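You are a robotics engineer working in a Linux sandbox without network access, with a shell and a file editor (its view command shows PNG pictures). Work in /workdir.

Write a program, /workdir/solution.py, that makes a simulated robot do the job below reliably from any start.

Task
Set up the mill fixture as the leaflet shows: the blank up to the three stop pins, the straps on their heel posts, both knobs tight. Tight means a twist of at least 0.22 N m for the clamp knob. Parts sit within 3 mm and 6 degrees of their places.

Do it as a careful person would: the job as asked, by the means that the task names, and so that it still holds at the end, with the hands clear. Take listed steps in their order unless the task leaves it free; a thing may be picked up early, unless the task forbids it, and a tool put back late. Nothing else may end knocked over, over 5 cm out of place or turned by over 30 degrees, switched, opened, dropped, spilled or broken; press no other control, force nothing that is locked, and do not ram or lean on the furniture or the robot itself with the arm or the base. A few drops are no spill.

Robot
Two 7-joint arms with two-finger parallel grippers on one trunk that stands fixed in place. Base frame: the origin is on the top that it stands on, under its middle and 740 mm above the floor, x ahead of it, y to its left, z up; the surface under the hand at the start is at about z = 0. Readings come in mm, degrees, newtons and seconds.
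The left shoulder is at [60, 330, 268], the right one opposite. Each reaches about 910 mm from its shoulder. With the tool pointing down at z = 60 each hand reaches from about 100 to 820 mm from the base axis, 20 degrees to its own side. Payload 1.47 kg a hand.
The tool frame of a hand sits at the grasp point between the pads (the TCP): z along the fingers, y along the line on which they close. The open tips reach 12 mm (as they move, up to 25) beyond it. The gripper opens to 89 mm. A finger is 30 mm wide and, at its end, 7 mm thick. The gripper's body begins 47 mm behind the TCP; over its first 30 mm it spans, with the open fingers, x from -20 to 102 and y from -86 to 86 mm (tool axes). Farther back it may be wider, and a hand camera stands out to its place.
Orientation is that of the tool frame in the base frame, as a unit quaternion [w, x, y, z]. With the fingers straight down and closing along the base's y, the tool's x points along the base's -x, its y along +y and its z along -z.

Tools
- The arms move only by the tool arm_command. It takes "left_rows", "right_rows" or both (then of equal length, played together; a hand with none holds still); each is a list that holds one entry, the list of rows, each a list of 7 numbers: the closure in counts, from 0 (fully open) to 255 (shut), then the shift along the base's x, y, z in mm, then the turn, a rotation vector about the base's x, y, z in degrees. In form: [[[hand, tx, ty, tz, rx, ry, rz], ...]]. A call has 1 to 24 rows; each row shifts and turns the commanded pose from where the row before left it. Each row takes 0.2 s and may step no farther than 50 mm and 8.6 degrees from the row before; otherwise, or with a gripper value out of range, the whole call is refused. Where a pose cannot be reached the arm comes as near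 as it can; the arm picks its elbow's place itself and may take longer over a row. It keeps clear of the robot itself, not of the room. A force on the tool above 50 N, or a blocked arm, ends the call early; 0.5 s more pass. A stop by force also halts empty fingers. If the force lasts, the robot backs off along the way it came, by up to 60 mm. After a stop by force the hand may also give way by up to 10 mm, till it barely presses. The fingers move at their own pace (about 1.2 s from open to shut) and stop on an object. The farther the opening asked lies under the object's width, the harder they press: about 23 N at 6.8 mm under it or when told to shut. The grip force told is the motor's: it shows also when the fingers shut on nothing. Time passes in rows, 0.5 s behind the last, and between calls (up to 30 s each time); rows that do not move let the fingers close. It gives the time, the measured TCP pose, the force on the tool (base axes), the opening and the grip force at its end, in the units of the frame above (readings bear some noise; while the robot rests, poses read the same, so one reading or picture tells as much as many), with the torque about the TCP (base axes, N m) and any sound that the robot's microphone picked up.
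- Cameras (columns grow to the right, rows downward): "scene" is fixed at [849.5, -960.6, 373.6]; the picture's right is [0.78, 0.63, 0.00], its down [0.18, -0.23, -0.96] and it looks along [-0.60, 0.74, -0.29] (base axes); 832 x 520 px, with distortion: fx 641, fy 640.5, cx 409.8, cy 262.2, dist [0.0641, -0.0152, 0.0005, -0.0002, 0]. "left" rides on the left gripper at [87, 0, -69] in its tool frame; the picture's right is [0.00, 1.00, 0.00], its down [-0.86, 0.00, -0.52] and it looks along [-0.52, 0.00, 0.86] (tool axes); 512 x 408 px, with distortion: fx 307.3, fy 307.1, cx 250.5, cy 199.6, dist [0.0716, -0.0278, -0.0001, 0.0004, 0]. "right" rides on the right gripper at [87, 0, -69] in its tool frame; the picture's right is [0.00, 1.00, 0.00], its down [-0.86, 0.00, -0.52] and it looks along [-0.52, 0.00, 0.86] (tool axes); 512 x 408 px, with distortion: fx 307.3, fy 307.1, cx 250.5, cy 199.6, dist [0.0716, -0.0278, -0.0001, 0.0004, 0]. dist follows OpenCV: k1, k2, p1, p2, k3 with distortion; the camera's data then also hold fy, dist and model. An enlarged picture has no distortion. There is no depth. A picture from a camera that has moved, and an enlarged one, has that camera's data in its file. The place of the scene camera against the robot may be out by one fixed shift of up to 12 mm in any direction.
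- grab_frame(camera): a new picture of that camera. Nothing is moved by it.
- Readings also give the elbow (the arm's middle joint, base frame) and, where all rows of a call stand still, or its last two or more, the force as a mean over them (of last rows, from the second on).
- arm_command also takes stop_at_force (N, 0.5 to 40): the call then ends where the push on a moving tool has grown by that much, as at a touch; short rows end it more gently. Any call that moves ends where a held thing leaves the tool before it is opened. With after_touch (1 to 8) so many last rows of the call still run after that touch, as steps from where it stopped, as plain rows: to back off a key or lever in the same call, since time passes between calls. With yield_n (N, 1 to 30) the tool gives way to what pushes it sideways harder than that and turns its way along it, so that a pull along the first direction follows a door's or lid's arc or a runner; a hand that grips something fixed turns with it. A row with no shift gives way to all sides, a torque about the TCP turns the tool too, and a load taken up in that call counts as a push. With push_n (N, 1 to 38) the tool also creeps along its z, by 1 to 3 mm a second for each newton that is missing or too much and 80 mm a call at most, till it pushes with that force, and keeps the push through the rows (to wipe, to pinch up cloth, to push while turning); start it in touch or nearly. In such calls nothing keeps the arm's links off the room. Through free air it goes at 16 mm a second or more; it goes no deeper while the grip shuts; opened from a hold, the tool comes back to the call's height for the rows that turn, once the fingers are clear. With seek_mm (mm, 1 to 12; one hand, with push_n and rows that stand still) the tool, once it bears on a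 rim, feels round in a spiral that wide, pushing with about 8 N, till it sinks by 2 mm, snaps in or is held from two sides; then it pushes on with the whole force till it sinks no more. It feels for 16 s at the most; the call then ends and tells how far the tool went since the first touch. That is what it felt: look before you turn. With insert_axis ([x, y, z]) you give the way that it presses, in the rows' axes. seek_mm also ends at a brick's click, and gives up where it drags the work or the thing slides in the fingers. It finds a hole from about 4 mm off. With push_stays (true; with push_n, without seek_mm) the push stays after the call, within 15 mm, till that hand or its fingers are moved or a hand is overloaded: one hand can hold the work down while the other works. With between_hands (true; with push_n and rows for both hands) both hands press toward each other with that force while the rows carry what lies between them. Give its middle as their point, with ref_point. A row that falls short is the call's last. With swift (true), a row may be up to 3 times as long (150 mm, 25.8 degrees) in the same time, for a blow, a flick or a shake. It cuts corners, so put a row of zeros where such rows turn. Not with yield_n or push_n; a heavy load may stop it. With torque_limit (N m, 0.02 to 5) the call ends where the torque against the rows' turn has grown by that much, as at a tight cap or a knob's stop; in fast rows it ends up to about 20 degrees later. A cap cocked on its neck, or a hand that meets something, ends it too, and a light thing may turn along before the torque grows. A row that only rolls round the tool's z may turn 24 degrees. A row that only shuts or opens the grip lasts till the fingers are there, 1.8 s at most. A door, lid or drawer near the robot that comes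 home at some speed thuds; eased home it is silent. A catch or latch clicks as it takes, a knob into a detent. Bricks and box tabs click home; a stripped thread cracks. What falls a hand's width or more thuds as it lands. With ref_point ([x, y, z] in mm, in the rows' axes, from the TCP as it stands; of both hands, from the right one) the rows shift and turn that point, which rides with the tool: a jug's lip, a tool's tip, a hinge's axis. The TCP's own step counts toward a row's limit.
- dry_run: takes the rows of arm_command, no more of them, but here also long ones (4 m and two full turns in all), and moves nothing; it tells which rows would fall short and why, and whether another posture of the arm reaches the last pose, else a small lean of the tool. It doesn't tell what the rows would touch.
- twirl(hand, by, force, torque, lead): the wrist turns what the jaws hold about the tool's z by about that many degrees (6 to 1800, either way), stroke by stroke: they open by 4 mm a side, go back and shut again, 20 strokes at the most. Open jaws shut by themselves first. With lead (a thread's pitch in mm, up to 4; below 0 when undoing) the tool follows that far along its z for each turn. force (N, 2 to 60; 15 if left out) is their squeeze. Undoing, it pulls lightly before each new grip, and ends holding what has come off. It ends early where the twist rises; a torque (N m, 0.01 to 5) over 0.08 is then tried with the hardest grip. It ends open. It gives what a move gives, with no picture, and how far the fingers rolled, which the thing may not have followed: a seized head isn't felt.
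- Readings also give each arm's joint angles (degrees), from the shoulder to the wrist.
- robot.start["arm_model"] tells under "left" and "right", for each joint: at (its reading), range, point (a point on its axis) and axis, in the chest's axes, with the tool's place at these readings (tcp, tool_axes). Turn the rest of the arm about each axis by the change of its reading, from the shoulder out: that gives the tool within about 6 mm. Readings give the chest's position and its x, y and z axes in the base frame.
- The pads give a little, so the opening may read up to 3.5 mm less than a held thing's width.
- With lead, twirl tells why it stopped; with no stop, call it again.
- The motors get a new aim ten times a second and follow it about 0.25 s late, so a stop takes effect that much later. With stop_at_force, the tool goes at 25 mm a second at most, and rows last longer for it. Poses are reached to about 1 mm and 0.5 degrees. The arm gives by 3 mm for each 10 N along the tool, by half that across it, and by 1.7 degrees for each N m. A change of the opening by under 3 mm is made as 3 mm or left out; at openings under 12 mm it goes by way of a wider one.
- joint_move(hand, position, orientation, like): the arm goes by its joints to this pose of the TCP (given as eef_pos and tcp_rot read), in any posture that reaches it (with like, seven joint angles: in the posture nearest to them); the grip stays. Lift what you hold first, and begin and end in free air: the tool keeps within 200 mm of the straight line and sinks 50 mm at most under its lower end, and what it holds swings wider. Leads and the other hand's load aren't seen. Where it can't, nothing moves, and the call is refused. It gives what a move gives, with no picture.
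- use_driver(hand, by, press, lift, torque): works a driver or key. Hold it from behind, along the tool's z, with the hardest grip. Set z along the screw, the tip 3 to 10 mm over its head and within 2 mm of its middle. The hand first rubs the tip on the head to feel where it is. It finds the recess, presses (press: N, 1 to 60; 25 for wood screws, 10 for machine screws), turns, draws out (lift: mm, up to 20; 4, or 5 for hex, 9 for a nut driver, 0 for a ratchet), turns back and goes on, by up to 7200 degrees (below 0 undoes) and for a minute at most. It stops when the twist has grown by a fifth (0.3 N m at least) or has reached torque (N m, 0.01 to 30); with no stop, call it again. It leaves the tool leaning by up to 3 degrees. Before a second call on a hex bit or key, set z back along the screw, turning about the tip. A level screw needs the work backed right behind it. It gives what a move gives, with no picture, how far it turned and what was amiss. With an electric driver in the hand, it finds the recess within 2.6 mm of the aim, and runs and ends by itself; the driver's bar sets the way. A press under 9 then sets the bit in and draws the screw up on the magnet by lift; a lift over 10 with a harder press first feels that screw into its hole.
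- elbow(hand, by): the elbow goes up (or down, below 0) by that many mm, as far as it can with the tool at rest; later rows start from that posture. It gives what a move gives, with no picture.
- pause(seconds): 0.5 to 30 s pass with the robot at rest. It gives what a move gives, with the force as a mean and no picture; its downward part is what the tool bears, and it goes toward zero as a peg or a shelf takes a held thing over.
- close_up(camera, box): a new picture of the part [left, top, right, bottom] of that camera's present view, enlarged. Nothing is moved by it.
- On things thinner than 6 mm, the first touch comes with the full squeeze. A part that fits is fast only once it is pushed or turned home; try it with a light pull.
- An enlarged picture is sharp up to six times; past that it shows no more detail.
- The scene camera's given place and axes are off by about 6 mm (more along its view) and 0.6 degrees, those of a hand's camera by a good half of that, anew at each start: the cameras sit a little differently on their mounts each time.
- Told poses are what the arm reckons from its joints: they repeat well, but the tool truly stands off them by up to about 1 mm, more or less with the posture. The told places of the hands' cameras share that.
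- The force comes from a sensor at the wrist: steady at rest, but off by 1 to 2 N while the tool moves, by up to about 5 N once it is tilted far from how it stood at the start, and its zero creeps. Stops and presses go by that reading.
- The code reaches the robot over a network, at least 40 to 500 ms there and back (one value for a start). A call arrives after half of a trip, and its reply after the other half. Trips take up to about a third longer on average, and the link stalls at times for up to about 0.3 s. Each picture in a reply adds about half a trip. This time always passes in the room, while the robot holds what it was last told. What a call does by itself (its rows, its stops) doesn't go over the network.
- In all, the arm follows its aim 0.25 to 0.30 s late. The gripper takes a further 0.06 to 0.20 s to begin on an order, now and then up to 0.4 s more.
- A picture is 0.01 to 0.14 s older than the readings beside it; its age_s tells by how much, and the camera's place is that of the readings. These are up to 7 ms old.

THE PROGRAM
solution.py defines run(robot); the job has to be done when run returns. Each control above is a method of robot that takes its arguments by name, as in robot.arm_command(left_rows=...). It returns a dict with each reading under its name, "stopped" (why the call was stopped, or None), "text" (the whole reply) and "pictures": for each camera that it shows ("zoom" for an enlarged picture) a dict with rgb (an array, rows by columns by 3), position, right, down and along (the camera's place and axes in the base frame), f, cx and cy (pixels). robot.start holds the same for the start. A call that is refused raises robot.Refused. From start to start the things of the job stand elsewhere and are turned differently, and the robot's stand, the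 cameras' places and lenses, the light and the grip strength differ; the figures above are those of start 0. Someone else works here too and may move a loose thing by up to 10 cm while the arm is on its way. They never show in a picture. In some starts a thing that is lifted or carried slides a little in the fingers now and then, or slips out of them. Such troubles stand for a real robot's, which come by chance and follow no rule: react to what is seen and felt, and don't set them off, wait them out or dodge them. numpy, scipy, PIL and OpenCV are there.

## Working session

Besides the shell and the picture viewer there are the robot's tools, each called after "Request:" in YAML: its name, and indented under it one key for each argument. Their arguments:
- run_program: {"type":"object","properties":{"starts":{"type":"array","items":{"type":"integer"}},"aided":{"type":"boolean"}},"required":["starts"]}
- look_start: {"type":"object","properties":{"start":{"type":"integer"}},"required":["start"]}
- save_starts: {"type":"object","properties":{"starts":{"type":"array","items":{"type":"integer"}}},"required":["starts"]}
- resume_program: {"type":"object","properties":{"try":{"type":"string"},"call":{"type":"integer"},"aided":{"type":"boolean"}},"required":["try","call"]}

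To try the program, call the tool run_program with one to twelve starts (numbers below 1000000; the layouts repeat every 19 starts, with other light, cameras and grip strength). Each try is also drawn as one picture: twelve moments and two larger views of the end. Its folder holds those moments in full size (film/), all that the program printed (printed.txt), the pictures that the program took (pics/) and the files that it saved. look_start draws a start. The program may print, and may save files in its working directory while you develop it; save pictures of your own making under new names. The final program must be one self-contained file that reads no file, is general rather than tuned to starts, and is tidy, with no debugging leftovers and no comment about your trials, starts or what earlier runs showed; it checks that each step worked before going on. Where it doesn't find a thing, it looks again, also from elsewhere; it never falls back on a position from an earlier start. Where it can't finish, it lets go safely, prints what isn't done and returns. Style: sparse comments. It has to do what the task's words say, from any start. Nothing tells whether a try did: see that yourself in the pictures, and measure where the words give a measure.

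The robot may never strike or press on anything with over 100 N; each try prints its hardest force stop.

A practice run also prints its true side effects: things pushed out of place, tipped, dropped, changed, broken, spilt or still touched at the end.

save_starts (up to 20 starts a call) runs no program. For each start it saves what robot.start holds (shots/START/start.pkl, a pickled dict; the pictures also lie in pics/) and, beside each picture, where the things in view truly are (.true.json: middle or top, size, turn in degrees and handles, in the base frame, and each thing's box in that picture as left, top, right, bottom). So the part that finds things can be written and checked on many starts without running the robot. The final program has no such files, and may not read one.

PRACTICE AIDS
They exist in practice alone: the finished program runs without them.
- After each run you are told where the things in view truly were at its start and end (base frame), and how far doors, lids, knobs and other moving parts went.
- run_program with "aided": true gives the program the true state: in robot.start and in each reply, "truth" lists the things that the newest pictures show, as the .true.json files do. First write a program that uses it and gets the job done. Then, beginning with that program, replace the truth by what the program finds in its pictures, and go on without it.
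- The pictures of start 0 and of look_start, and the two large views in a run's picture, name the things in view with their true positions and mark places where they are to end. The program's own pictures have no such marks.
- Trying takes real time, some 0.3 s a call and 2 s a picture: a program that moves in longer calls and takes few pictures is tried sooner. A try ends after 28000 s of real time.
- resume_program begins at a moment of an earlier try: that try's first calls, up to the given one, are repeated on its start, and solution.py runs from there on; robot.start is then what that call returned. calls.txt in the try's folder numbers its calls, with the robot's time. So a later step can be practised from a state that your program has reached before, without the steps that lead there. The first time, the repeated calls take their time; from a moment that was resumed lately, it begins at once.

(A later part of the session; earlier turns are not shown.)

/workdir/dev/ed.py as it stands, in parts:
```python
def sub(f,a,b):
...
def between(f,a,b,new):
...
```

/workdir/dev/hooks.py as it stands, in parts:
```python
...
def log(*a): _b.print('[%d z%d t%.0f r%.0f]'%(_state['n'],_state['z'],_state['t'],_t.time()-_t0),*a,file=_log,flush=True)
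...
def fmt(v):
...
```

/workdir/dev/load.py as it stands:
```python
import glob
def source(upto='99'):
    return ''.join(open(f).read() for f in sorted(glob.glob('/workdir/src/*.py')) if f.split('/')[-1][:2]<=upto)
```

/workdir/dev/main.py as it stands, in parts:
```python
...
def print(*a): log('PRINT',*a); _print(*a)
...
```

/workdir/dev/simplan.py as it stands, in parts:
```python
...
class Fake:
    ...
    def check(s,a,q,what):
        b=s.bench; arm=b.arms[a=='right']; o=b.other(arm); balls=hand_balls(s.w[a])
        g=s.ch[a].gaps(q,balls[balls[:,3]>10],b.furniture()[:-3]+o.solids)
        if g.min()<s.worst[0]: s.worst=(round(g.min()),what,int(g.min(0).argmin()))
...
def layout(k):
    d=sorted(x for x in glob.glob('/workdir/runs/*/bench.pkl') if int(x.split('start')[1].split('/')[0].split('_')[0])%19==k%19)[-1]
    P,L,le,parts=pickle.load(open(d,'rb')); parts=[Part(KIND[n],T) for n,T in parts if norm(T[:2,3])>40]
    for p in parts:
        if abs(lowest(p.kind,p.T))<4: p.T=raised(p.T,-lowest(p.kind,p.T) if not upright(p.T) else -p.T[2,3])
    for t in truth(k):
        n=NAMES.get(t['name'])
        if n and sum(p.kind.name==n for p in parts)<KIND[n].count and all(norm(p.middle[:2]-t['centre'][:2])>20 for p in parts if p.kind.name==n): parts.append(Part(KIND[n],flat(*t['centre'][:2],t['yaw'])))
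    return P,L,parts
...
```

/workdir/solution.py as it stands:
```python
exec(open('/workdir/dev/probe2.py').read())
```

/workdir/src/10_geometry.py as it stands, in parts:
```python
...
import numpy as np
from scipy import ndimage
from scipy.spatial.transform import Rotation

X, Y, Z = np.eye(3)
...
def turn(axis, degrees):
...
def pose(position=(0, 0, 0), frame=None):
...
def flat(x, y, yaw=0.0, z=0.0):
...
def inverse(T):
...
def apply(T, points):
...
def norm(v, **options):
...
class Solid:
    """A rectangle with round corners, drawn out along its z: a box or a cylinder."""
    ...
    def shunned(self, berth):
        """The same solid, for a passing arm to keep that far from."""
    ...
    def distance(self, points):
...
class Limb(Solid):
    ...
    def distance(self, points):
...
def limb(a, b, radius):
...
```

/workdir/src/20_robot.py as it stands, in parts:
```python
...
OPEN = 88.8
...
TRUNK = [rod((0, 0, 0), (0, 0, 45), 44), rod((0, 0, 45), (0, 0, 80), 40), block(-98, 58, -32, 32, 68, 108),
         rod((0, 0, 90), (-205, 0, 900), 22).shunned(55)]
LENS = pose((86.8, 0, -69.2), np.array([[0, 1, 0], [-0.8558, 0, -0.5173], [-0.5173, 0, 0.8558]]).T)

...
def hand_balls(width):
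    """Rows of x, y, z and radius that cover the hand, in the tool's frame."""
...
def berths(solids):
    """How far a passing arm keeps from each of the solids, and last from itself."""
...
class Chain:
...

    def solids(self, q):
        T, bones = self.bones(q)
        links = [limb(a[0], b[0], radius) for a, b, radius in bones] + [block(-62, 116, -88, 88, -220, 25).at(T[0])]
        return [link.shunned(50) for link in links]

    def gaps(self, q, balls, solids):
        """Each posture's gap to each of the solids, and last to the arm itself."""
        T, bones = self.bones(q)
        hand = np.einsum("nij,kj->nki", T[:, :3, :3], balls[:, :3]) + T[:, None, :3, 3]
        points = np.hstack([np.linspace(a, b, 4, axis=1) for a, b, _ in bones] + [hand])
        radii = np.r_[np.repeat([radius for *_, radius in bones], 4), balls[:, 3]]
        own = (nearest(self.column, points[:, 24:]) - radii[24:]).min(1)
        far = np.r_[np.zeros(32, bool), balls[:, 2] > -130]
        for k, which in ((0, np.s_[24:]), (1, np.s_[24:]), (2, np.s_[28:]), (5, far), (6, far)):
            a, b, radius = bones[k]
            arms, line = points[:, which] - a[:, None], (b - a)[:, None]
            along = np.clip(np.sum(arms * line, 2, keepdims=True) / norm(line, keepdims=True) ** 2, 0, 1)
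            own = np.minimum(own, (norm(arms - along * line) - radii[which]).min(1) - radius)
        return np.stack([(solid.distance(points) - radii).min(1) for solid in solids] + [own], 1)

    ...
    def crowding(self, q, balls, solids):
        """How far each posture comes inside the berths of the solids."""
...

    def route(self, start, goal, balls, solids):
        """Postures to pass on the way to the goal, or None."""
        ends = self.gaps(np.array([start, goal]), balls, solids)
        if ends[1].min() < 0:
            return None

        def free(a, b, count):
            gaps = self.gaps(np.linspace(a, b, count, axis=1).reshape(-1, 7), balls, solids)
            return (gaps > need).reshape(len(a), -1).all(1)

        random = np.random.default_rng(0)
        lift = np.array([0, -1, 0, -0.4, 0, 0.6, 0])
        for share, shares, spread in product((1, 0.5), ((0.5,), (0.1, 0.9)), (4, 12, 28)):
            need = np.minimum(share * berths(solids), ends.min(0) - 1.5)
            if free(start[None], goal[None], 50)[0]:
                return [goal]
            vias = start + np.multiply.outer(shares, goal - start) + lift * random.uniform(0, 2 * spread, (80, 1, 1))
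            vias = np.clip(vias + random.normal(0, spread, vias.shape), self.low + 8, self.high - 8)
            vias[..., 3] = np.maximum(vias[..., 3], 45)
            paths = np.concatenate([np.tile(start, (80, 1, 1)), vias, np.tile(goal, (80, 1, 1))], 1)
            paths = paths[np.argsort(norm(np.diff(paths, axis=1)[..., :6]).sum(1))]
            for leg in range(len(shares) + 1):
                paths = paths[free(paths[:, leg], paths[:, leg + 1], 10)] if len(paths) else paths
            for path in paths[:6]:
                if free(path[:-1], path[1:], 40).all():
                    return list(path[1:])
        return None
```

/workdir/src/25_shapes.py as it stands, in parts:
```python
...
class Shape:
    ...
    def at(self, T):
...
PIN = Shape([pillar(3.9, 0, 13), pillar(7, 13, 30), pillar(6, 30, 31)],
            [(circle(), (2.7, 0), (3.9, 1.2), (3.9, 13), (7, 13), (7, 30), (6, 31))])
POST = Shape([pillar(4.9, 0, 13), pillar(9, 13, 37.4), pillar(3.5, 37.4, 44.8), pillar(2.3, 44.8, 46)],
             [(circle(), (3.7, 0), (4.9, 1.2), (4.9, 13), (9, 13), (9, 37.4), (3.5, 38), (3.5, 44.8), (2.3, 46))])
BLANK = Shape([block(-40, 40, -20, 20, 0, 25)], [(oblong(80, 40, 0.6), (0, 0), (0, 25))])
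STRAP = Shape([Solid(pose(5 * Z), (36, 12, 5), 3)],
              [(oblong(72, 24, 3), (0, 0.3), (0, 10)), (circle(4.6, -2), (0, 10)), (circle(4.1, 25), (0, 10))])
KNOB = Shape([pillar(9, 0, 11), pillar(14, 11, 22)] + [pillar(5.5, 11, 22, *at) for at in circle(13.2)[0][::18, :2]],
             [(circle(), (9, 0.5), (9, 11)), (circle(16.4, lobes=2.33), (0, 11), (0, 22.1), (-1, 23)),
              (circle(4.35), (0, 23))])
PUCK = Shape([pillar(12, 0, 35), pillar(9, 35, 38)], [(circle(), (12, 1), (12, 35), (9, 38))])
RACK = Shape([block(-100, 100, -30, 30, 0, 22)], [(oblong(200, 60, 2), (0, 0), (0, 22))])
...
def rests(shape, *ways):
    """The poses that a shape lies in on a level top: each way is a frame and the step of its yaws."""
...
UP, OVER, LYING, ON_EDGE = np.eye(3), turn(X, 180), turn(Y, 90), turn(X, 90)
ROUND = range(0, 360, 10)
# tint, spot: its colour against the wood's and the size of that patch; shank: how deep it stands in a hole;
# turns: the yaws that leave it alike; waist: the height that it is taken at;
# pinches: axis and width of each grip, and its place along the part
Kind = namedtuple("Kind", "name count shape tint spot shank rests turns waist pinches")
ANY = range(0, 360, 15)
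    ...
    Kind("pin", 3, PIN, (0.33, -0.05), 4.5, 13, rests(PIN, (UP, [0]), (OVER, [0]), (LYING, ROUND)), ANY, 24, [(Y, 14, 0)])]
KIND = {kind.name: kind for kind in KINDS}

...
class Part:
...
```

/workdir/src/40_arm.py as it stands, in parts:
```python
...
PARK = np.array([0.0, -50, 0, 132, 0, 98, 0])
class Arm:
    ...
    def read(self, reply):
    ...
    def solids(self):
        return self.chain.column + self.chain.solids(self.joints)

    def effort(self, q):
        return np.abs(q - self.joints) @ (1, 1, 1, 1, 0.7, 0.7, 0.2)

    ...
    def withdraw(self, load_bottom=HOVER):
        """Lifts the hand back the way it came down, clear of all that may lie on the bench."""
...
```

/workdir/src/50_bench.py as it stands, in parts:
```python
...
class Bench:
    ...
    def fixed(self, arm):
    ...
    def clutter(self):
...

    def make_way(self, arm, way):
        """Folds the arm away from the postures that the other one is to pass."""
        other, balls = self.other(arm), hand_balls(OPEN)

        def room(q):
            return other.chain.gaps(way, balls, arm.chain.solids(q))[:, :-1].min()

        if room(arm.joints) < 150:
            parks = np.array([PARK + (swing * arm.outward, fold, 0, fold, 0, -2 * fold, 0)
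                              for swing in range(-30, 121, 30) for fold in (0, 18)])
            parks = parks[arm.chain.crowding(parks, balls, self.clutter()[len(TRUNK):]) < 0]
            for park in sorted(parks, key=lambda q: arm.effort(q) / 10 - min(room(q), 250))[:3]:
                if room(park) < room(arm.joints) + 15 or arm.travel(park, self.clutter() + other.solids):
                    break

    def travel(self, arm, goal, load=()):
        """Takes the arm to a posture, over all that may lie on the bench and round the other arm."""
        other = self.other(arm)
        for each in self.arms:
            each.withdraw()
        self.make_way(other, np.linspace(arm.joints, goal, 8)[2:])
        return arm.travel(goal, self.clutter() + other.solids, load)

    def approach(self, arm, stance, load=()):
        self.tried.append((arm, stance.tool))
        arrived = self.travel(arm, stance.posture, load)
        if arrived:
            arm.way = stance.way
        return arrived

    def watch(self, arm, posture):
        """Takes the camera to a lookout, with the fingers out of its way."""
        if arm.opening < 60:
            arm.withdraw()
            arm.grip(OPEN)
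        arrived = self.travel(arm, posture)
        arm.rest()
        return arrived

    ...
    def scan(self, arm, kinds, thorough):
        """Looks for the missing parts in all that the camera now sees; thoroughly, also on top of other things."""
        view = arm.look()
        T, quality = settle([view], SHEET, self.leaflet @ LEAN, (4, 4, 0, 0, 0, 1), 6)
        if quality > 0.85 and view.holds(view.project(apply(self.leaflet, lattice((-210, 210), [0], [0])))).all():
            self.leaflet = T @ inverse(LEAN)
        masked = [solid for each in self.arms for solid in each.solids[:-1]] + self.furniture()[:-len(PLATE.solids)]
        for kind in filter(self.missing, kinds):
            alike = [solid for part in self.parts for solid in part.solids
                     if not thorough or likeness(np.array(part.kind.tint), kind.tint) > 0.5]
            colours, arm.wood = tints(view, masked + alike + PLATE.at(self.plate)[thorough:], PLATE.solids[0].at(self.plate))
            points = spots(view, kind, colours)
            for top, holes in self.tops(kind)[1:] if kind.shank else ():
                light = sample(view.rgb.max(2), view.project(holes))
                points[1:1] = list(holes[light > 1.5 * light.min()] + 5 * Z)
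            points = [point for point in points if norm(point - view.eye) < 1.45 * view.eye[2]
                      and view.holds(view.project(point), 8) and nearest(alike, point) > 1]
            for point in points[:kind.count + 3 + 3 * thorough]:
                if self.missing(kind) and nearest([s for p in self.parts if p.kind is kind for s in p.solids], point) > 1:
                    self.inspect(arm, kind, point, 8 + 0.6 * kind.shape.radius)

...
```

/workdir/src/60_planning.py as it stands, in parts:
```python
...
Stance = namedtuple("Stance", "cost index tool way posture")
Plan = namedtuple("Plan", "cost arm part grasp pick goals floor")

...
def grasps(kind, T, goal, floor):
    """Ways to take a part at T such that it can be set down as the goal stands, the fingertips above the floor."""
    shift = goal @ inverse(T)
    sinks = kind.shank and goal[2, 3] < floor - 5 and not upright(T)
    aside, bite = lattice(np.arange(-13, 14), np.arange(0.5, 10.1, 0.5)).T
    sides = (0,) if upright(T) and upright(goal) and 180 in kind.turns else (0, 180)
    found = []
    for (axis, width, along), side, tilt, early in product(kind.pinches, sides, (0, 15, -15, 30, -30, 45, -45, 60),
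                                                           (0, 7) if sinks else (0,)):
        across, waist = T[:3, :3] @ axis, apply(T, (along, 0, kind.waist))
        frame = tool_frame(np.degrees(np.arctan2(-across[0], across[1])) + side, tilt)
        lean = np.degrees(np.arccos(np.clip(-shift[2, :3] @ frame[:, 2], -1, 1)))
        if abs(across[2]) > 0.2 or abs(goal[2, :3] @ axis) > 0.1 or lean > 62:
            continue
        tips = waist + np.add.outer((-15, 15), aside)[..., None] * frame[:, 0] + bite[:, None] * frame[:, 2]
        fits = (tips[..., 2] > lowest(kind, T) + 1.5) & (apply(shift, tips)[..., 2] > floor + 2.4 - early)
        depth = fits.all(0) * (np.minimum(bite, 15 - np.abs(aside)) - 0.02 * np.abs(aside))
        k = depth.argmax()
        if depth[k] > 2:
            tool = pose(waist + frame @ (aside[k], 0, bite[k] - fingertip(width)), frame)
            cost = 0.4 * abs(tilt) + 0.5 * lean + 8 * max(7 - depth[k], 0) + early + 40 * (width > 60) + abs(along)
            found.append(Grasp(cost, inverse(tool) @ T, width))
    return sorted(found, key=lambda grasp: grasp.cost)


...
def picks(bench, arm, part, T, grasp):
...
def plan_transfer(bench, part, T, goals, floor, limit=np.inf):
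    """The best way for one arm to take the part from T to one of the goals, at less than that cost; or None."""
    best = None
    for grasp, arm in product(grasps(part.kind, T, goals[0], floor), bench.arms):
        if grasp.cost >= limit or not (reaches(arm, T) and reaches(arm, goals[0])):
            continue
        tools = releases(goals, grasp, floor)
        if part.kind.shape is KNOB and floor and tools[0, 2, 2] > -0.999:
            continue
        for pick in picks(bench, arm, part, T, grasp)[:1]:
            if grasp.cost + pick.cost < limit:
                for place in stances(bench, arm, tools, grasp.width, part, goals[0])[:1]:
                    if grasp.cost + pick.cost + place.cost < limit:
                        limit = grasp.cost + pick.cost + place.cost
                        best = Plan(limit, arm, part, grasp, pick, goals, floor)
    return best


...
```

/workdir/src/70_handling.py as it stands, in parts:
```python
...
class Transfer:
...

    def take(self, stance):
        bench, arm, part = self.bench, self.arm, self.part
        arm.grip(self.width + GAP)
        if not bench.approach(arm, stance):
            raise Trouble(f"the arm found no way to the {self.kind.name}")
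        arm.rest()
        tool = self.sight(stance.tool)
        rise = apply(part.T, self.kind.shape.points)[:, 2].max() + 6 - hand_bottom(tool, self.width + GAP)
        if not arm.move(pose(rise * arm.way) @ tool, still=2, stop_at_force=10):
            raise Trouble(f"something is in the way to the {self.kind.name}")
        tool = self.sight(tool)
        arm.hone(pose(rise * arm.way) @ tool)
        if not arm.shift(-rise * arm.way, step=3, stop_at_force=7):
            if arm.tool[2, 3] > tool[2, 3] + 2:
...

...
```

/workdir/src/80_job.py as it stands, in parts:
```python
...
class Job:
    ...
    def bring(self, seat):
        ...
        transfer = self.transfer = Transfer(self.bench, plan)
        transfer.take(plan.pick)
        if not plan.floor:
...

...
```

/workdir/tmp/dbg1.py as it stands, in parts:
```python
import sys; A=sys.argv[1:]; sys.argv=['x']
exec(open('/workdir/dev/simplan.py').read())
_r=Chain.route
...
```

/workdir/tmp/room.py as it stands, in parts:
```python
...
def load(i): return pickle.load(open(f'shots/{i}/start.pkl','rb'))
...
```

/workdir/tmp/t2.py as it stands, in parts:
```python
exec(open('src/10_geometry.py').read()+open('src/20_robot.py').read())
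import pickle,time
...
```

```bash
cd /workdir; python3 - <<'E'
exec(open('/workdir/dev/ed.py').read())
sub('10_geometry.py',"from scipy import ndimage\n","from scipy import ndimage\nfrom scipy.sparse.csgraph import dijkstra\n")
between('20_robot.py',"    def route(self, start, goal, balls, solids):",None,'''    def waypoints(self, start, goal, count):
        """Postures that a way round may lead through: near the straight one, and folded ones."""
        random = np.random.default_rng(0)
        q = start + random.uniform(0, 1, (count, 1)) * (goal - start)
        spread = random.choice((4, 10, 20), (count, 1))
        q += spread * (random.normal(0, (1, 1, 0.4, 1, 0.6, 0.6, 2), q.shape) + (0, -0.6, 0, -0.2, 0, 0.8, 0))
        folded = q[::2]
        folded[:, [1, 3, 6]] = random.uniform((-75, 115, -160), (-10, 165, 160), (len(folded), 3))
        folded[:, 5] = 180 - folded[:, 1] - folded[:, 3] - random.uniform(-10, 25, len(folded))
        folded[:, [2, 4]] *= random.uniform(0, 1, (len(folded), 1))
        return np.clip(q, np.maximum(self.low + 8, (-180, -180, -180, 45, -180, -180, -180)), self.high - 8)

    def route(self, start, goal, balls, solids):
        """Postures to pass on the way to the goal, or None."""
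        ends = self.gaps(np.array([start, goal]), balls, solids)
        if ends[1].min() < 0:
            return None

        def free(a, b):
            return (self.gaps(np.linspace(a, b, int(norm((b - a) * SWEEP) / 2) + 3), balls, solids) > need).all()

        for share, count in ((1, 300), (0.5, 1200)):
            need = np.minimum(share * berths(solids), ends.min(0) - 1.5)
            if free(start, goal):
                return [goal]
            nodes = self.waypoints(start, goal, count)
            nodes = np.vstack([start, goal, nodes[(self.gaps(nodes, balls, solids) > need + 3).all(1)]])
            path = shortest(nodes, norm((nodes[:, None] - nodes) * SWEEP), free)
            if path:
                return path
        return None


def shortest(nodes, lengths, free):
    """The nodes to pass from the first one to the second, by free steps; or None."""
    near = lengths.argsort(1).argsort(1) < 20
    near[:2] = lengths[:2].argsort(1).argsort(1) < 60
    costs, checked = np.where(near | near.T, lengths ** 1.5, 0), set()
    while len(checked) < 300:
        following = dijkstra(costs, indices=1, return_predecessors=True)[1]
        path = [0]
        while following[path[-1]] >= 0:
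            path.append(following[path[-1]])
        if path[-1] != 1:
            return None
        for a, b in set(zip(path, path[1:])) - checked:
            checked.add((a, b))
            if not free(nodes[a], nodes[b]):
                costs[a, b] = costs[b, a] = 0
        if costs[path[:-1], path[1:]].all():
            kept = [0]
            while kept[-1] < len(path) - 1:
                kept.append(next(k for k in range(len(path) - 1, 0, -1)
                                 if k == kept[-1] + 1 or free(nodes[path[kept[-1]]], nodes[path[k]])))
            return [nodes[path[k]] for k in kept[1:]]
    return None


''')
sub('20_robot.py',"LENS = pose(","SWEEP = np.array([1, 1, 0.8, 1, 0.6, 0.6, 0.25])\nLENS = pose(")
sub('40_arm.py',"return np.abs(q - self.joints) @ (1, 1, 1, 1, 0.7, 0.7, 0.2)","return np.abs(q - self.joints) @ SWEEP")
between('50_bench.py',"    def make_way(self, arm, way):","    def approach(self","""    def make_way(self, arm, way):
        \"\"\"Folds the arm away from the postures that the other one is to pass, above all from the last.\"\"\"
        other, balls = self.other(arm), hand_balls(OPEN)

        def room(q):
            gaps = other.chain.gaps(way, balls, arm.chain.solids(q))[:, :-1].min(1)
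            return 4 * min(gaps[-1], 50) + min(gaps[-1], 150) + min(gaps.min(), 100)

        now = room(arm.joints)
        if now < 400:
            parks = np.array([(swing, fold, 0, elbow, 0, 180 - fold - elbow, 0) for swing in range(-150, 61, 30)
                              for fold, elbow in ((-50, 132), (-30, 148), (0, 110))], float)
            parks = parks[arm.chain.crowding(parks, balls, self.clutter()[len(TRUNK):]) < 0]
            gains = np.array([room(q) - arm.effort(q) / 4 - now for q in parks])
            for k in np.argsort(-gains)[:6]:
                if gains[k] < 0 or arm.travel(parks[k], self.clutter() + other.solids):
                    break

    def travel(self, arm, goal, load=()):
        \"\"\"Takes the arm to a posture, over all that may lie on the bench and round the other arm.\"\"\"
        other = self.other(arm)
        for each in self.arms:
            each.withdraw()
        self.make_way(other, np.linspace(arm.joints, goal, 8)[2:])
        return arm.travel(goal, self.clutter() + other.solids, load)

""")
sub('25_shapes.py',"# turns: the yaws that leave it alike; waist: the height that it is taken at;\n# pinches: axis and width of each grip, and its place along the part\n","# turns: the yaws that leave it alike; pinches: axis, width and place (along, up) of each grip\n")
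between('25_shapes.py','Kind = namedtuple(','KIND = {','''Kind = namedtuple("Kind", "name count shape tint spot shank rests turns pinches")
ANY = range(0, 360, 15)
KINDS = [
    Kind("rack", 1, RACK, (-0.25, -0.25), 22, 0, rests(RACK, (UP, range(0, 180, 3))), [0], []),
    Kind("knob", 2, KNOB, (-0.67, -0.95), 10, 0,
         rests(KNOB, (UP, range(0, 72, 8)), (OVER, range(0, 72, 8)), (turn(Y, -90), ROUND)),
         range(0, 360, 72), [(Y, 35.6, 0, 18)]),
    Kind("strap", 2, STRAP, (1.0, -0.36), 12, 0, rests(STRAP, (UP, range(0, 360, 5)), (ON_EDGE, range(0, 360, 5))),
         [0], [(Y, 24, 0, 7), (Y, 24, 24, 7), (Y, 24, -24, 7), (Z, 10, 0, 5), (X, 72, 0, 5)]),
    Kind("puck", 1, PUCK, (0.33, 0.5), 8, 0, rests(PUCK, (UP, [0]), (LYING, ROUND)), ANY, [(Y, 24, 0, 27)]),
    Kind("blank", 1, BLANK, (0.3, -0.04), 15, 0, rests(BLANK, (UP, range(0, 180, 4)), (ON_EDGE, range(0, 180, 4))),
         [0, 180], [(Y, 40, 0, 12.5), (Y, 40, 22, 12.5), (Y, 40, -22, 12.5), (Z, 25, 0, 12.5), (X, 80, 0, 12.5)]),
    Kind("post", 2, POST, (-0.43, 0.19), 6, 13, rests(POST, (UP, [0]), (LYING, ROUND)), ANY, [(Y, 18, 0, 27)]),
    Kind("pin", 3, PIN, (0.33, -0.05), 4.5, 13, rests(PIN, (UP, [0]), (OVER, [0]), (LYING, ROUND)), ANY, [(Y, 14, 0, 24)])]
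''')
sub('60_planning.py',"""    for (axis, width, along), side, tilt, early in product(kind.pinches, sides, (0, 15, -15, 30, -30, 45, -45, 60),
                                                           (0, 7) if sinks else (0,)):
        across, waist = T[:3, :3] @ axis, apply(T, (along, 0, kind.waist))""","""    for (axis, width, along, up), side, tilt, early in product(kind.pinches, sides, (0, 15, -15, 30, -30, 45, -45, 60),
                                                               (0, 7) if sinks else (0,)):
        across, waist = T[:3, :3] @ axis, apply(T, (along, 0, up))""")
sub('/workdir/dev/simplan.py',"parts.append(Part(KIND[n],flat(*t['centre'][:2],t['yaw'])))","parts.append(Part(KIND[n],flat(*t['centre'][:2],t['yaw'],9 if n in('pin','post') and t['centre'][2]>23.5 else 0)))")
E
grep -n "waist\|outward" src/*.py; python3 - <<'E'
import json
for k in (2,6,10):
  for c in ('scene',):
    print(k,[(t['name'],t['centre']) for t in json.load(open(f'/workdir/shots/{k}/pics/000_{c}.true.json'))['things'] if t['name'] in ('stop pin','heel post')])
E
cd tmp; (timeout 560 python3 dbg1.py "[14,11]" > a.txt 2>&1 &  timeout 560 python3 dbg1.py "[17,15,5,6,2]" > b.txt 2>&1; wait); cat a.txt b.txt | grep -v "^knob<\|^rack<" | cut -c1-400
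```

```text
src/25_shapes.py:4:    """An outline: points and outward normals."""
src/40_arm.py:14:        self.outward = np.sign(self.chain.shoulder[1] * self.chain.axes[0, 2])
src/50_bench.py:36:        easy &= (-across < q[:, 0] * arm.outward) & (q[:, 0] * arm.outward < 120) & (np.abs(q[:, 4]) < 80)
src/60_planning.py:33:        across, waist = T[:3, :3] @ axis, apply(T, (along, 0, up))
src/60_planning.py:38:        tips = waist + np.add.outer((-15, 15), aside)[..., None] * frame[:, 0] + bite[:, None] * frame[:, 2]
src/60_planning.py:43:            tool = pose(waist + frame @ (aside[k], 0, bite[k] - fingertip(width)), frame)
2 [('stop pin', [597.0, 465.0, 16.0]), ('stop pin', [493.0, 562.0, 16.0]), ('stop pin', [537.0, 323.0, 25.0]), ('heel post', [251.0, 359.0, 23.0]), ('heel post', [369.0, 54.0, 23.0])]
6 [('stop pin', [610.0, 244.0, 16.0]), ('stop pin', [537.0, 433.0, 16.0]), ('stop pin', [477.0, 517.0, 16.0]), ('heel post', [505.0, 482.0, 23.0]), ('heel post', [335.0, 559.0, 23.0])]
10 [('stop pin', [369.0, -14.0, 16.0]), ('stop pin', [195.0, 313.0, 16.0]), ('heel post', [588.0, 407.0, 23.0]), ('heel post', [174.0, 79.0, 23.0])]
  route -330.0 [-120.    0.    0.  110.    0.   70.    0.] [ 78.  21.  -1. 105.  19.  55.  82.] [132. 221. 147.] 2.4s [26 25] [78. 12.] joints [[60.0, 0.0, 0.0, 110.0, 0.0, 70.0, 0.0], [-120.0, 0.0, 0.0, 110.0, 0.0, 70.0, 0.0]]
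14 0 t53 swing 3364 (11, 'joint', 6) stop pin 3: the arm found no way to the pin; blank:95; knob:aside14
  route -329.9 [  0. -50.   0. 132.   0.  98.   0.] [150.  -2.   3. 164. 119. -51. -22.] [ 31. -78. 135.] 2.6s [7 2] [46. 20.] joints [[-90.0, 0.0, 0.0, 110.0, 0.0, 70.0, 0.0], [0.0, -50.0, 0.0, 132.0, 0.0, 98.0, 0.0]]
  route -329.9 [  0. -50.   0. 132.   0.  98.   0.] [150.  -2.   3. 164. 119. -51. -22.] [ 31. -78. 135.] 2.8s [7 2] [46. 20.] joints [[-90.0, 0.0, 0.0, 110.0, 0.0, 70.0, 0.0], [0.0, -50.0, 0.0, 132.0, 0.0, 98.0, 0.0]]
  route -329.9 [  0. -50.   0. 132.   0.  98.   0.] [150.  -2.   3. 164. 119. -51. -22.] [ 31. -78. 135.] 2.6s [7 2] [46. 20.] joints [[-90.0, 0.0, 0.0, 110.0, 0.0, 70.0, 0.0], [0.0, -50.0, 0.0, 132.0, 0.0, 98.0, 0.0]]
  route -329.9 [  0. -50.   0. 132.   0.  98.   0.] [150.  -2.   3. 164. 119. -51. -22.] [ 31. -78. 135.] 3.1s [7 2] [46. 20.] joints [[-90.0, 0.0, 0.0, 110.0, 0.0, 70.0, 0.0], [0.0, -50.0, 0.0, 132.0, 0.0, 98.0, 0.0]]
  route -329.9 [  0. -50.   0. 132.   0.  98.   0.] [150.  -2.   3. 164. 119. -51. -22.] [ 31. -78. 135.] 2.6s [7 2] [46. 20.] joints [[-90.0, 0.0, 0.0, 110.0, 0.0, 70.0, 0.0], [0.0, -50.0, 0.0, 132.0, 0.0, 98.0, 0.0]]
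  route -329.9 [  0. -50.   0. 132.   0.  98.   0.] [150.  -2.   3. 164. 119. -51. -22.] [ 31. -78. 135.] 2.7s [7 2] [46. 20.] joints [[-90.0, 0.0, 0.0, 110.0, 0.0, 70.0, 0.0], [0.0, -50.0, 0.0, 132.0, 0.0, 98.0, 0.0]]
  route -329.9 [  0. -50.   0. 132.   0.  98.   0.] [150.  -2.   3. 164. 119. -51. -22.] [ 31. -78. 135.] 2.7s [7 2] [46. 20.] joints [[-90.0, 0.0, 0.0, 110.0, 0.0, 70.0, 0.0], [0.0, -50.0, 0.0, 132.0, 0.0, 98.0, 0.0]]
  route -329.9 [  0. -50.   0. 132.   0.  98.   0.] [150.  -2.   3. 164. 119. -51. -22.] [ 31. -78. 135.] 2.9s [7 2] [46. 20.] joints [[-90.0, 0.0, 0.0, 110.0, 0.0, 70.0, 0.0], [0.0, -50.0, 0.0, 132.0, 0.0, 98.0, 0.0]]
  route -329.9 [  0. -50.   0. 132.   0.  98.   0.] [150.  -2.   3. 164. 119. -51. -22.] [ 31. -78. 135.] 4.2s [7 2] [46. 20.] joints [[-90.0, 0.0, 0.0, 110.0, 0.0, 70.0, 0.0], [0.0, -50.0, 0.0, 132.0, 0.0, 98.0, 0.0]]
  route -329.9 [  0. -50.   0. 132.   0.  98.   0.] [150.  -2.   3. 164. 119. -51. -22.] [ 31. -78. 135.] 4.0s [7 2] [46. 20.] joints [[-90.0, 0.0, 0.0, 110.0, 0.0, 70.0, 0.0], [0.0, -50.0, 0.0, 132.0, 0.0, 98.0, 0.0]]
11 0 t123 swing 1685 (7, 'line', 2) strap:aside143; strap 2: the arm found no way to the strap; strap:aside203; strap:aside263; strap:aside323; strap:aside383; strap:aside443; strap:aside503; strap:aside563; strap:aside623; strap:aside683; STUCK gave up on the strap 2 strap<50.8 -54.6 0.0 y49.5 z(0.00 0.00 1.00)>
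  route -329.8 [ 30.   0.   0. 110.   0.  70.   0.] [  0. -50.   0. 132.   0.  98.   0.] [ 274. -330.  374.] 0.0s [25 25] [-18. -43.] joints [[83.0, 18.0, -1.0, 110.0, 0.0, 52.0, 75.0], [30.0, 0.0, 0.0, 110.0, 0.0, 70.0, 0.0]]
  route -329.8 [ 30.   0.   0. 110.   0.  70.   0.] [-150.  -30.    0.  148.    0.   62.    0.] [-212. -487.  209.] 0.0s [25 25] [-18. -33.] joints [[83.0, 18.0, -1.0, 110.0, 0.0, 52.0, 75.0], [30.0, 0.0, 0.0, 110.0, 0.0, 70.0, 0.0]]
  route -329.8 [ 30.   0.   0. 110.   0.  70.   0.] [-120.  -30.    0.  148.    0.   62.    0.] [ -97. -602.  209.] 0.0s [25 25] [-18. -41.] joints [[83.0, 18.0, -1.0, 110.0, 0.0, 52.0, 75.0], [30.0, 0.0, 0.0, 110.0, 0.0, 70.0, 0.0]]
  route -329.8 [ 30.   0.   0. 110.   0.  70.   0.] [-90. -50.   0. 132.   0.  98.   0.] [  60. -544.  374.] 0.0s [25 25] [-18. -66.] joints [[83.0, 18.0, -1.0, 110.0, 0.0, 52.0, 75.0], [30.0, 0.0, 0.0, 110.0, 0.0, 70.0, 0.0]]
  route -329.8 [ 30.   0.   0. 110.   0.  70.   0.] [-150.  -50.    0.  132.    0.   98.    0.] [-125. -437.  374.] 0.0s [25 25] [-18. -55.] joints [[83.0, 18.0, -1.0, 110.0, 0.0, 52.0, 75.0], [30.0, 0.0, 0.0, 110.0, 0.0, 70.0, 0.0]]
  route -329.8 [ 30.   0.   0. 110.   0.  70.   0.] [ 30. -50.   0. 132.   0.  98.   0.] [ 245. -223.  374.] 0.0s [25 25] [-18. -18.] joints [[83.0, 18.0, -1.0, 110.0, 0.0, 52.0, 75.0], [30.0, 0.0, 0.0, 110.0, 0.0, 70.0, 0.0]]
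17 0 t28 swing 2714 (15, 'line', 10) strap:96
15 0 t37 swing 2878 (7, 'line', 10) 
  route -330.0 [  0. -50.   0. 132.   0.  98.   0.] [-90.   0.   0. 110.   0.  70.   0.] [  60. -807.  270.] 1.9s [25 25] [25. 42.] joints [[73.0, 3.0, 0.0, 128.0, 0.0, 49.0, -2.0], [0.0, -50.0, 0.0, 132.0, 0.0, 98.0, 0.0]]
  route -330.0 [  0. -50.   0. 132.   0.  98.   0.] [-60. -50.   0. 132.   0.  98.   0.] [ 167. -515.  374.] 0.0s [25 25] [ 25. -13.] joints [[73.0, 3.0, 0.0, 128.0, 0.0, 49.0, -2.0], [0.0, -50.0, 0.0, 132.0, 0.0, 98.0, 0.0]]
  route -330.0 [  0. -50.   0. 132.   0.  98.   0.] [-30. -50.   0. 132.   0.  98.   0.] [ 245. -437.  374.] 0.0s [25 25] [25. -5.] joints [[73.0, 3.0, 0.0, 128.0, 0.0, 49.0, -2.0], [0.0, -50.0, 0.0, 132.0, 0.0, 98.0, 0.0]]
  route -330.0 [  0. -50.   0. 132.   0.  98.   0.] [-120.    0.    0.  110.    0.   70.    0.] [-178. -743.  270.] 1.9s [25 25] [25. 66.] joints [[73.0, 3.0, 0.0, 128.0, 0.0, 49.0, -2.0], [0.0, -50.0, 0.0, 132.0, 0.0, 98.0, 0.0]]
  route -330.0 [  0. -50.   0. 132.   0.  98.   0.] [-150.    0.    0.  110.    0.   70.    0.] [-353. -569.  270.] 2.3s [25 25] [25. 66.] joints [[73.0, 3.0, 0.0, 128.0, 0.0, 49.0, -2.0], [0.0, -50.0, 0.0, 132.0, 0.0, 98.0, 0.0]]
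  route -330.0 [  0. -50.   0. 132.   0.  98.   0.] [-30.   0.   0. 110.   0.  70.   0.] [ 473. -568.  270.] 0.0s [25 25] [25. -5.] joints [[73.0, 3.0, 0.0, 128.0, 0.0, 49.0, -2.0], [0.0, -50.0, 0.0, 132.0, 0.0, 98.0, 0.0]]
  route 330.0 [ 73.   3.   0. 128.   0.  49.  -2.] [58. 31. -0. 88.  0. 61. 13.] [ 382. -188.  145.] 0.0s [13 25] [24. -1.] joints [[73.0, 3.0, 0.0, 128.0, 0.0, 49.0, -2.0], [0.0, -50.0, 0.0, 132.0, 0.0, 98.0, 0.0]]
  route -330.0 [  0. -50.   0. 132.   0.  98.   0.] [-150.    0.    0.  110.    0.   70.    0.] [-353. -569.  270.] 2.3s [25 25] [25. 66.] joints [[73.0, 3.0, 0.0, 128.0, 0.0, 49.0, -2.0], [0.0, -50.0, 0.0, 132.0, 0.0, 98.0, 0.0]]
  route -330.0 [  0. -50.   0. 132.   0.  98.   0.] [-120.    0.    0.  110.    0.   70.    0.] [-178. -743.  270.] 1.9s [25 25] [25. 66.] joints [[73.0, 3.0, 0.0, 128.0, 0.0, 49.0, -2.0], [0.0, -50.0, 0.0, 132.0, 0.0, 98.0, 0.0]]
  route -330.0 [  0. -50.   0. 132.   0.  98.   0.] [-120.  -30.    0.  148.    0.   62.    0.] [ -97. -602.  209.] 0.9s [25 25] [25.  9.] joints [[73.0, 3.0, 0.0, 128.0, 0.0, 49.0, -2.0], [0.0, -50.0, 0.0, 132.0, 0.0, 98.0, 0.0]]
  route -330.0 [  0. -50.   0. 132.   0.  98.   0.] [-30. -50.   0. 132.   0.  98.   0.] [ 245. -437.  374.] 0.0s [25 25] [25. -5.] joints [[73.0, 3.0, 0.0, 128.0, 0.0, 49.0, -2.0], [0.0, -50.0, 0.0, 132.0, 0.0, 98.0, 0.0]]
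  route -330.0 [  0. -50.   0. 132.   0.  98.   0.] [-60. -50.   0. 132.   0.  98.   0.] [ 167. -515.  374.] 0.0s [25 25] [ 25. -13.] joints [[73.0, 3.0, 0.0, 128.0, 0.0, 49.0, -2.0], [0.0, -50.0, 0.0, 132.0, 0.0, 98.0, 0.0]]
  route -330.0 [  0. -50.   0. 132.   0.  98.   0.] [-90. -30.   0. 148.   0.  62.   0.] [  60. -644.  209.] 0.0s [25 25] [ 25. -15.] joints [[73.0, 3.0, 0.0, 128.0, 0.0, 49.0, -2.0], [0.0, -50.0, 0.0, 132.0, 0.0, 98.0, 0.0]]
  route 330.0 [ 73.   3.   0. 128.   0.  49.  -2.] [  55.   31.    4.   88.   -2.   61. -166.] [ 382. -188.  145.] 0.0s [13 25] [24. -1.] joints [[73.0, 3.0, 0.0, 128.0, 0.0, 49.0, -2.0], [0.0, -50.0, 0.0, 132.0, 0.0, 98.0, 0.0]]
5 0 t57 swing 1727 (19, 'joint', 6) stop pin 1: the pin cannot be brought to its place
6 0 t41 swing 3120 (2, 'line', 4) knob:aside30
2 0 t30 swing 1731 (9, 'line', 2) 
```

```bash
cd /workdir/tmp; cat > dbg3.py <<'E'
import sys; A=sys.argv[1:]; sys.argv=['x']
exec(open('/workdir/dev/simplan.py').read())
r=Fake(11); job=Job(r); b=job.bench; b.plate,b.leaflet,b.parts=layout(11)
p=min([p for p in b.parts if p.kind.name=='strap'],key=lambda p:p.T[0,3]); b.parts=[p]
arm=b.arms[1]
for g in grasps(p.kind,p.T,p.T,0):
    tool=p.T@inverse(g.hold); solids=b.fixed(arm)+[TABLE]
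    balls = np.vstack([hand_balls(g.width), hand_balls(min(g.width + GAP, OPEN))])
    d=np.array([s.distance(apply(tool,balls[:,:3]))-balls[:,3] for s in solids])
    i,j=np.unravel_index(d.argmin(),d.shape)
    st=[picks(b,a,p,p.T,g) for a in b.arms] if d.min()>.6 else []
    _b.print('%.0f'%g.cost,g.width,fmt(tool),'gap %.1f'%d.min(),i,balls[j].round(),[[('%.0f'%s.cost,s.posture.round().tolist()) for s in x[:2]] for x in st])
E
python3 dbg3.py | cut -c1-250
```

```text
20 24 <50.8 -54.6 27.4 y-130.5 z(0.00 0.00 -1.00)> gap -28.3 1 [  0.  40. -40.  23.] []
20 24 <50.8 -54.6 27.4 y49.5 z(-0.00 -0.00 -1.00)> gap -28.3 1 [  0. -40. -40.  23.] []
43 24 <47.5 -58.4 30.5 y-130.5 z(-0.17 -0.20 -0.97)> gap -35.1 2 [  0.  26. -76.  31.] []
43 24 <54.1 -50.7 30.5 y-130.5 z(0.17 0.20 -0.97)> gap -26.8 1 [  0.  40. -40.  23.] []
43 24 <54.1 -50.7 30.5 y49.5 z(0.17 0.20 -0.97)> gap -26.8 1 [  0. -40. -40.  23.] []
43 24 <47.5 -58.4 30.5 y49.5 z(-0.17 -0.20 -0.97)> gap -35.1 2 [  0. -26. -76.  31.] []
44 24 <66.4 -36.3 27.4 y-130.5 z(0.00 0.00 -1.00)> gap -35.6 2 [  0.  26. -76.  31.] []
44 24 <35.2 -72.8 27.4 y-130.5 z(0.00 0.00 -1.00)> gap -16.3 1 [  0.  40. -40.  23.] []
44 24 <66.4 -36.3 27.4 y49.5 z(-0.00 -0.00 -1.00)> gap -35.6 2 [  0. -26. -76.  31.] []
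44 24 <35.2 -72.8 27.4 y49.5 z(-0.00 -0.00 -1.00)> gap -16.3 1 [  0. -40. -40.  23.] []
61 24 <51.8 -53.5 31.5 y-130.5 z(-0.33 -0.38 -0.87)> gap -32.3 2 [  0.  26. -76.  31.] []
61 24 <49.9 -55.7 31.5 y-130.5 z(0.33 0.38 -0.87)> gap -18.2 1 [  0.  40. -40.  23.] []
61 24 <49.9 -55.7 31.5 y49.5 z(0.33 0.38 -0.87)> gap -18.2 1 [  0. -40. -40.  23.] []
61 24 <51.8 -53.5 31.5 y49.5 z(-0.33 -0.38 -0.87)> gap -32.3 2 [  0. -26. -76.  31.] []
67 24 <63.1 -40.2 30.5 y-130.5 z(-0.17 -0.20 -0.97)> gap -32.8 2 [  0.  26. -76.  31.] []
67 24 <69.7 -32.5 30.5 y-130.5 z(0.17 0.20 -0.97)> gap -32.5 2 [  0.  26. -76.  31.] []
67 24 <69.7 -32.5 30.5 y49.5 z(0.17 0.20 -0.97)> gap -32.5 2 [  0. -26. -76.  31.] []
67 24 <63.1 -40.2 30.5 y49.5 z(-0.17 -0.20 -0.97)> gap -32.8 2 [  0. -26. -76.  31.] []
67 24 <31.9 -76.7 30.5 y-130.5 z(-0.17 -0.20 -0.97)> gap -19.7 1 [  0.  40. -40.  23.] []
67 24 <38.5 -69.0 30.5 y-130.5 z(0.17 0.20 -0.97)> gap -12.6 1 [  0.  40. -40.  23.] []
67 24 <38.5 -69.0 30.5 y49.5 z(0.17 0.20 -0.97)> gap -12.6 1 [  0. -40. -40.  23.] []
67 24 <31.9 -76.7 30.5 y49.5 z(-0.17 -0.20 -0.97)> gap -19.7 1 [  0. -40. -40.  23.] []
74 24 <55.4 -49.3 31.0 y-130.5 z(-0.46 -0.54 -0.71)> gap -20.2 1 [  0.  40. -40.  23.] []
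74 24 <46.3 -59.9 31.0 y-130.5 z(0.46 0.54 -0.71)> gap -8.1 1 [  0.  40. -40.  23.] []
74 24 <46.3 -59.9 31.0 y49.5 z(0.46 0.54 -0.71)> gap -8.1 1 [  0. -40. -40.  23.] []
74 24 <55.4 -49.3 31.0 y49.5 z(-0.46 -0.54 -0.71)> gap -20.2 1 [  0. -40. -40.  23.] []
76 72 <50.8 -54.6 20.4 y139.5 z(0.00 -0.00 -1.00)> gap -29.6 2 [ 96.   0. -84.  26.] []
76 72 <50.8 -54.6 20.4 y-40.5 z(-0.00 0.00 -1.00)> gap -20.9 2 [  0. -26. -76.  31.] []
85 24 <67.4 -35.3 31.5 y-130.5 z(-0.33 -0.38 -0.87)> gap -20.7 2 [  0.  40. -40.  23.] []
85 24 <65.5 -37.4 31.5 y-130.5 z(0.33 0.38 -0.87)> gap -28.9 1 [  0.  40. -40.  23.] []
85 24 <65.5 -37.4 31.5 y49.5 z(0.33 0.38 -0.87)> gap -28.9 1 [  0. -40. -40.  23.] []
85 24 <67.4 -35.3 31.5 y49.5 z(-0.33 -0.38 -0.87)> gap -20.7 2 [  0. -40. -40.  23.] []
85 24 <36.2 -71.7 31.5 y-130.5 z(-0.33 -0.38 -0.87)> gap -37.0 2 [  0.  26. -76.  31.] []
85 24 <34.3 -73.9 31.5 y-130.5 z(0.33 0.38 -0.87)> gap 0.3 1 [  0.  40. -40.  23.] []
85 24 <34.3 -73.9 31.5 y49.5 z(0.33 0.38 -0.87)> gap 0.3 1 [  0. -40. -40.  23.] []
85 24 <36.2 -71.7 31.5 y49.5 z(-0.33 -0.38 -0.87)> gap -37.0 2 [  0. -26. -76.  31.] []
88 24 <59.3 -44.7 28.3 y-130.5 z(-0.56 -0.66 -0.50)> gap -15.1 0 [  0.  40. -40.  23.] []
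88 24 <42.4 -64.4 28.3 y49.5 z(0.56 0.66 -0.50)> gap -1.8 0 [  0. -40. -40.  23.] []
98 24 <71.0 -31.0 31.0 y-130.5 z(-0.46 -0.54 -0.71)> gap -13.9 2 [  0.  40. -40.  23.] []
98 24 <61.9 -41.7 31.0 y-130.5 z(0.46 0.54 -0.71)> gap -24.2 1 [  0.  40. -40.  23.] []
98 24 <39.8 -67.5 31.0 y-130.5 z(-0.46 -0.54 -0.71)> gap -34.0 2 [  0.  26. -76.  31.] []
98 24 <30.7 -78.1 31.0 y-130.5 z(0.46 0.54 -0.71)> gap -3.5 16 [ 96.   0. -84.  26.] []
98 24 <61.9 -41.7 31.0 y49.5 z(0.46 0.54 -0.71)> gap -24.2 1 [  0. -40. -40.  23.] []
98 24 <71.0 -31.0 31.0 y49.5 z(-0.46 -0.54 -0.71)> gap -13.9 2 [  0. -40. -40.  23.] []
98 24 <30.7 -78.1 31.0 y49.5 z(0.46 0.54 -0.71)> gap 2.8 16 [-15. -19.  25.   0.] [[], [('42', [150.0, -2.0, 3.0, 164.0, 119.0, -51.0, -22.0]), ('54', [165.0, 1.0, 3.0, 161.0, 131.0, -55.0, -20.0])]]
98 24 <39.8 -67.5 31.0 y49.5 z(-0.46 -0.54 -0.71)> gap -34.0 2 [  0. -26. -76.  31.] []
112 24 <74.9 -26.5 28.3 y-130.5 z(-0.56 -0.66 -0.50)> gap -2.5 10 [ -46.    0. -100.   26.] []
112 24 <58.0 -46.2 28.3 y49.5 z(0.56 0.66 -0.50)> gap -19.2 0 [  0. -40. -40.  23.] []
112 24 <43.7 -63.0 28.3 y-130.5 z(-0.56 -0.66 -0.50)> gap -26.1 1 [  0.  40. -40.  23.] []
112 24 <26.8 -82.7 28.3 y49.5 z(0.56 0.66 -0.50)> gap 2.9 16 [-15. -19.  25.   0.] [[], [('34', [160.0, 17.0, 4.0, 165.0, 114.0, -60.0, 2.0])]]
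```

```bash
cd /workdir; python3 - <<'E'
exec(open('/workdir/dev/ed.py').read())
sub('25_shapes.py',"(Z, 10, 0, 5), (X, 72, 0, 5)]","(Z, 10, 0, 5), (X, 72, 0, 7)]")
between('20_robot.py',"    def solids(self, q):","    def gaps(",'''    def solids(self, q, width=OPEN):
        T, bones = self.bones(q)
        hand = [limb((0, 0, -247), (0, 0, -110), 58), Solid(pose((25, 0, -100)), (97, 40, 46), 25),
                Solid(pose((0, 0, -42)), (31, max(width / 2 + 47, 57), 67), 20)]
        links = [limb(a[0], b[0], radius) for a, b, radius in bones] + [solid.at(T[0]) for solid in hand]
        return [link.shunned(50) for link in links]

''')
sub('40_arm.py',"self.chain.solids(self.joints)","self.chain.solids(self.joints, self.width)")
sub('40_arm.py',"        self.outward = np.sign(self.chain.shoulder[1] * self.chain.axes[0, 2])\n","")
sub('50_bench.py',"(-across < q[:, 0] * arm.outward) & (q[:, 0] * arm.outward < 120)","(-120 < q[:, 0]) & (q[:, 0] < across)")
sub('50_bench.py',"each.solids[:-1]]","each.solids[:-3]]")
between('50_bench.py',"    def make_way(self, arm, way):","    def watch(self",'''    def make_way(self, arm, stops):
        """Folds the arm away from the postures that the other one is to stop at, and from its way there."""
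        other, balls = self.other(arm), hand_balls(OPEN)
        way = np.vstack([stops, *np.linspace([other.joints, *stops[:-1]], stops, 6)[1:-1]])

        def room(q):
            gaps = other.chain.gaps(way, balls, arm.chain.solids(q))[:, :-1].min(1)
            return 3 * min(gaps[0], 50) + 2 * min(gaps[:len(stops)].min(), 100) + min(gaps.min(), 100)

        now = room(arm.joints)
        if now < 450:
            parks = np.array([(swing, fold, 0, elbow, 0, 180 - fold - elbow, 0) for swing in range(-150, 61, 30)
                              for fold, elbow in ((-50, 132), (-30, 148), (0, 110))], float)
            parks = parks[arm.chain.crowding(parks, balls, self.clutter()[len(TRUNK):]) < 0]
            gains = np.array([room(q) - arm.effort(q) / 3 - now for q in parks])
            for k in np.argsort(-gains)[:6]:
                if gains[k] < 0 or arm.travel(parks[k], self.clutter() + other.solids):
                    break

    def travel(self, arm, goal, load=(), later=()):
        """Takes the arm to a posture, over all that may lie on the bench and round the other arm."""
        other = self.other(arm)
        for each in self.arms:
            each.withdraw()
        for via in (None, PARK):
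            if via is None or arm.travel(via, self.clutter() + other.solids, load):
                self.make_way(other, [goal, *later])
                if arm.travel(goal, self.clutter() + other.solids, load):
                    return True
        return False

    def approach(self, arm, stance, load=(), later=()):
        self.tried.append((arm, stance.tool))
        arrived = self.travel(arm, stance.posture, load, later)
        if arrived:
            arm.way = stance.way
        return arrived

''')
sub('60_planning.py','"cost arm part grasp pick goals floor"','"cost arm part grasp pick place goals floor"')
sub('60_planning.py','grasp, pick, goals, floor)','grasp, pick, place, goals, floor)')
sub('70_handling.py','''    def take(self, stance):
        bench, arm, part = self.bench, self.arm, self.part
''','''    def take(self, stance, later):
        bench, arm, part = self.bench, self.arm, self.part
''')
sub('70_handling.py','if not bench.approach(arm, stance):','if not bench.approach(arm, stance, later=[later.posture]):')
sub('80_job.py','transfer.take(plan.pick)','transfer.take(plan.pick, plan.place)')
sub('/workdir/dev/simplan.py',"o=b.other(arm);","o=b.other(arm); o.width=s.w[o.side];")
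E
cd tmp; (timeout 570 python3 ../dev/simplan.py "range(0,19,2)" "[0]" > a.txt 2>&1 &  timeout 570 python3 ../dev/simplan.py "range(1,19,2)" "[0]" > b.txt 2>&1; wait); cat a.txt b.txt | cut -c1-500
```

```text
0 0 t42 swing 1702 (5, 'joint', 6) 
2 0 t23 swing 1731 (9, 'line', 2) 
4 0 t28 swing 2248 (6, 'line', 2) 
6 0 t31 swing 3070 (2, 'line', 4) knob:aside30
8 0 t24 swing 2005 (-10, 'joint', 22) knob:aside26
10 0 t40 swing 2705 (3, 'line', 2) 
12 0 t32 swing 1851 (20, 'joint', 4) 
14 0 t81 swing 3459 (6, 'joint', 15) blank:95; knob:aside14
16 0 t33 swing 1521 (28, 'line', 10) 
18 0 t41 swing 1634 (29, 'joint', 7) 
1 0 t19 swing 1751 (6, 'line', 2) 
3 0 t22 swing 2015 (29, 'joint', 7) knob:aside2; pin:aside40; pin:135
5 0 t35 swing 1481 (30, 'joint', 7) 
7 0 t19 swing 1901 (20, 'line', 4) pin:aside23; pin:125; post:97
9 0 t32 swing 1892 (10, 'line', 2) 
11 0 t35 swing 1768 (7, 'line', 2) strap:139
13 0 t56 swing 2812 (24, 'joint', 6) strap 2: the arm found no way to the strap; strap:96
15 0 t49 swing 2818 (7, 'line', 10) 
17 0 t43 swing 2701 (15, 'line', 10) strap:96
```

```bash
cd /workdir; echo "QUICK=False; exec(open('/workdir/dev/main.py').read())" > solution.py; cat dev/lg.sh; cat > dev/build.py <<'E'
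import glob,re
s=''.join(open(f).read() for f in sorted(glob.glob('/workdir/src/*.py')))
s=''.join(l for l in s.splitlines(True) if not l.strip().startswith('log('))
open('/workdir/solution.py','w').write(s.rstrip()+'\n')
compile(s,'solution','exec'); print(len(s.splitlines()),'lines; longest',max(map(len,s.splitlines())))
E
```

```text
#!/bin/bash
cat /workdir/runs/$1*/log.txt | sed -E 's/z\(([^)]*)\)/(\1)/g; s/-?0\.00\b/0/g; s/(\.[0-9]{2})[0-9]{4,}/\1/g; s/ z[0-9]+ t[0-9]+ r[0-9]+\]/&/' 
```

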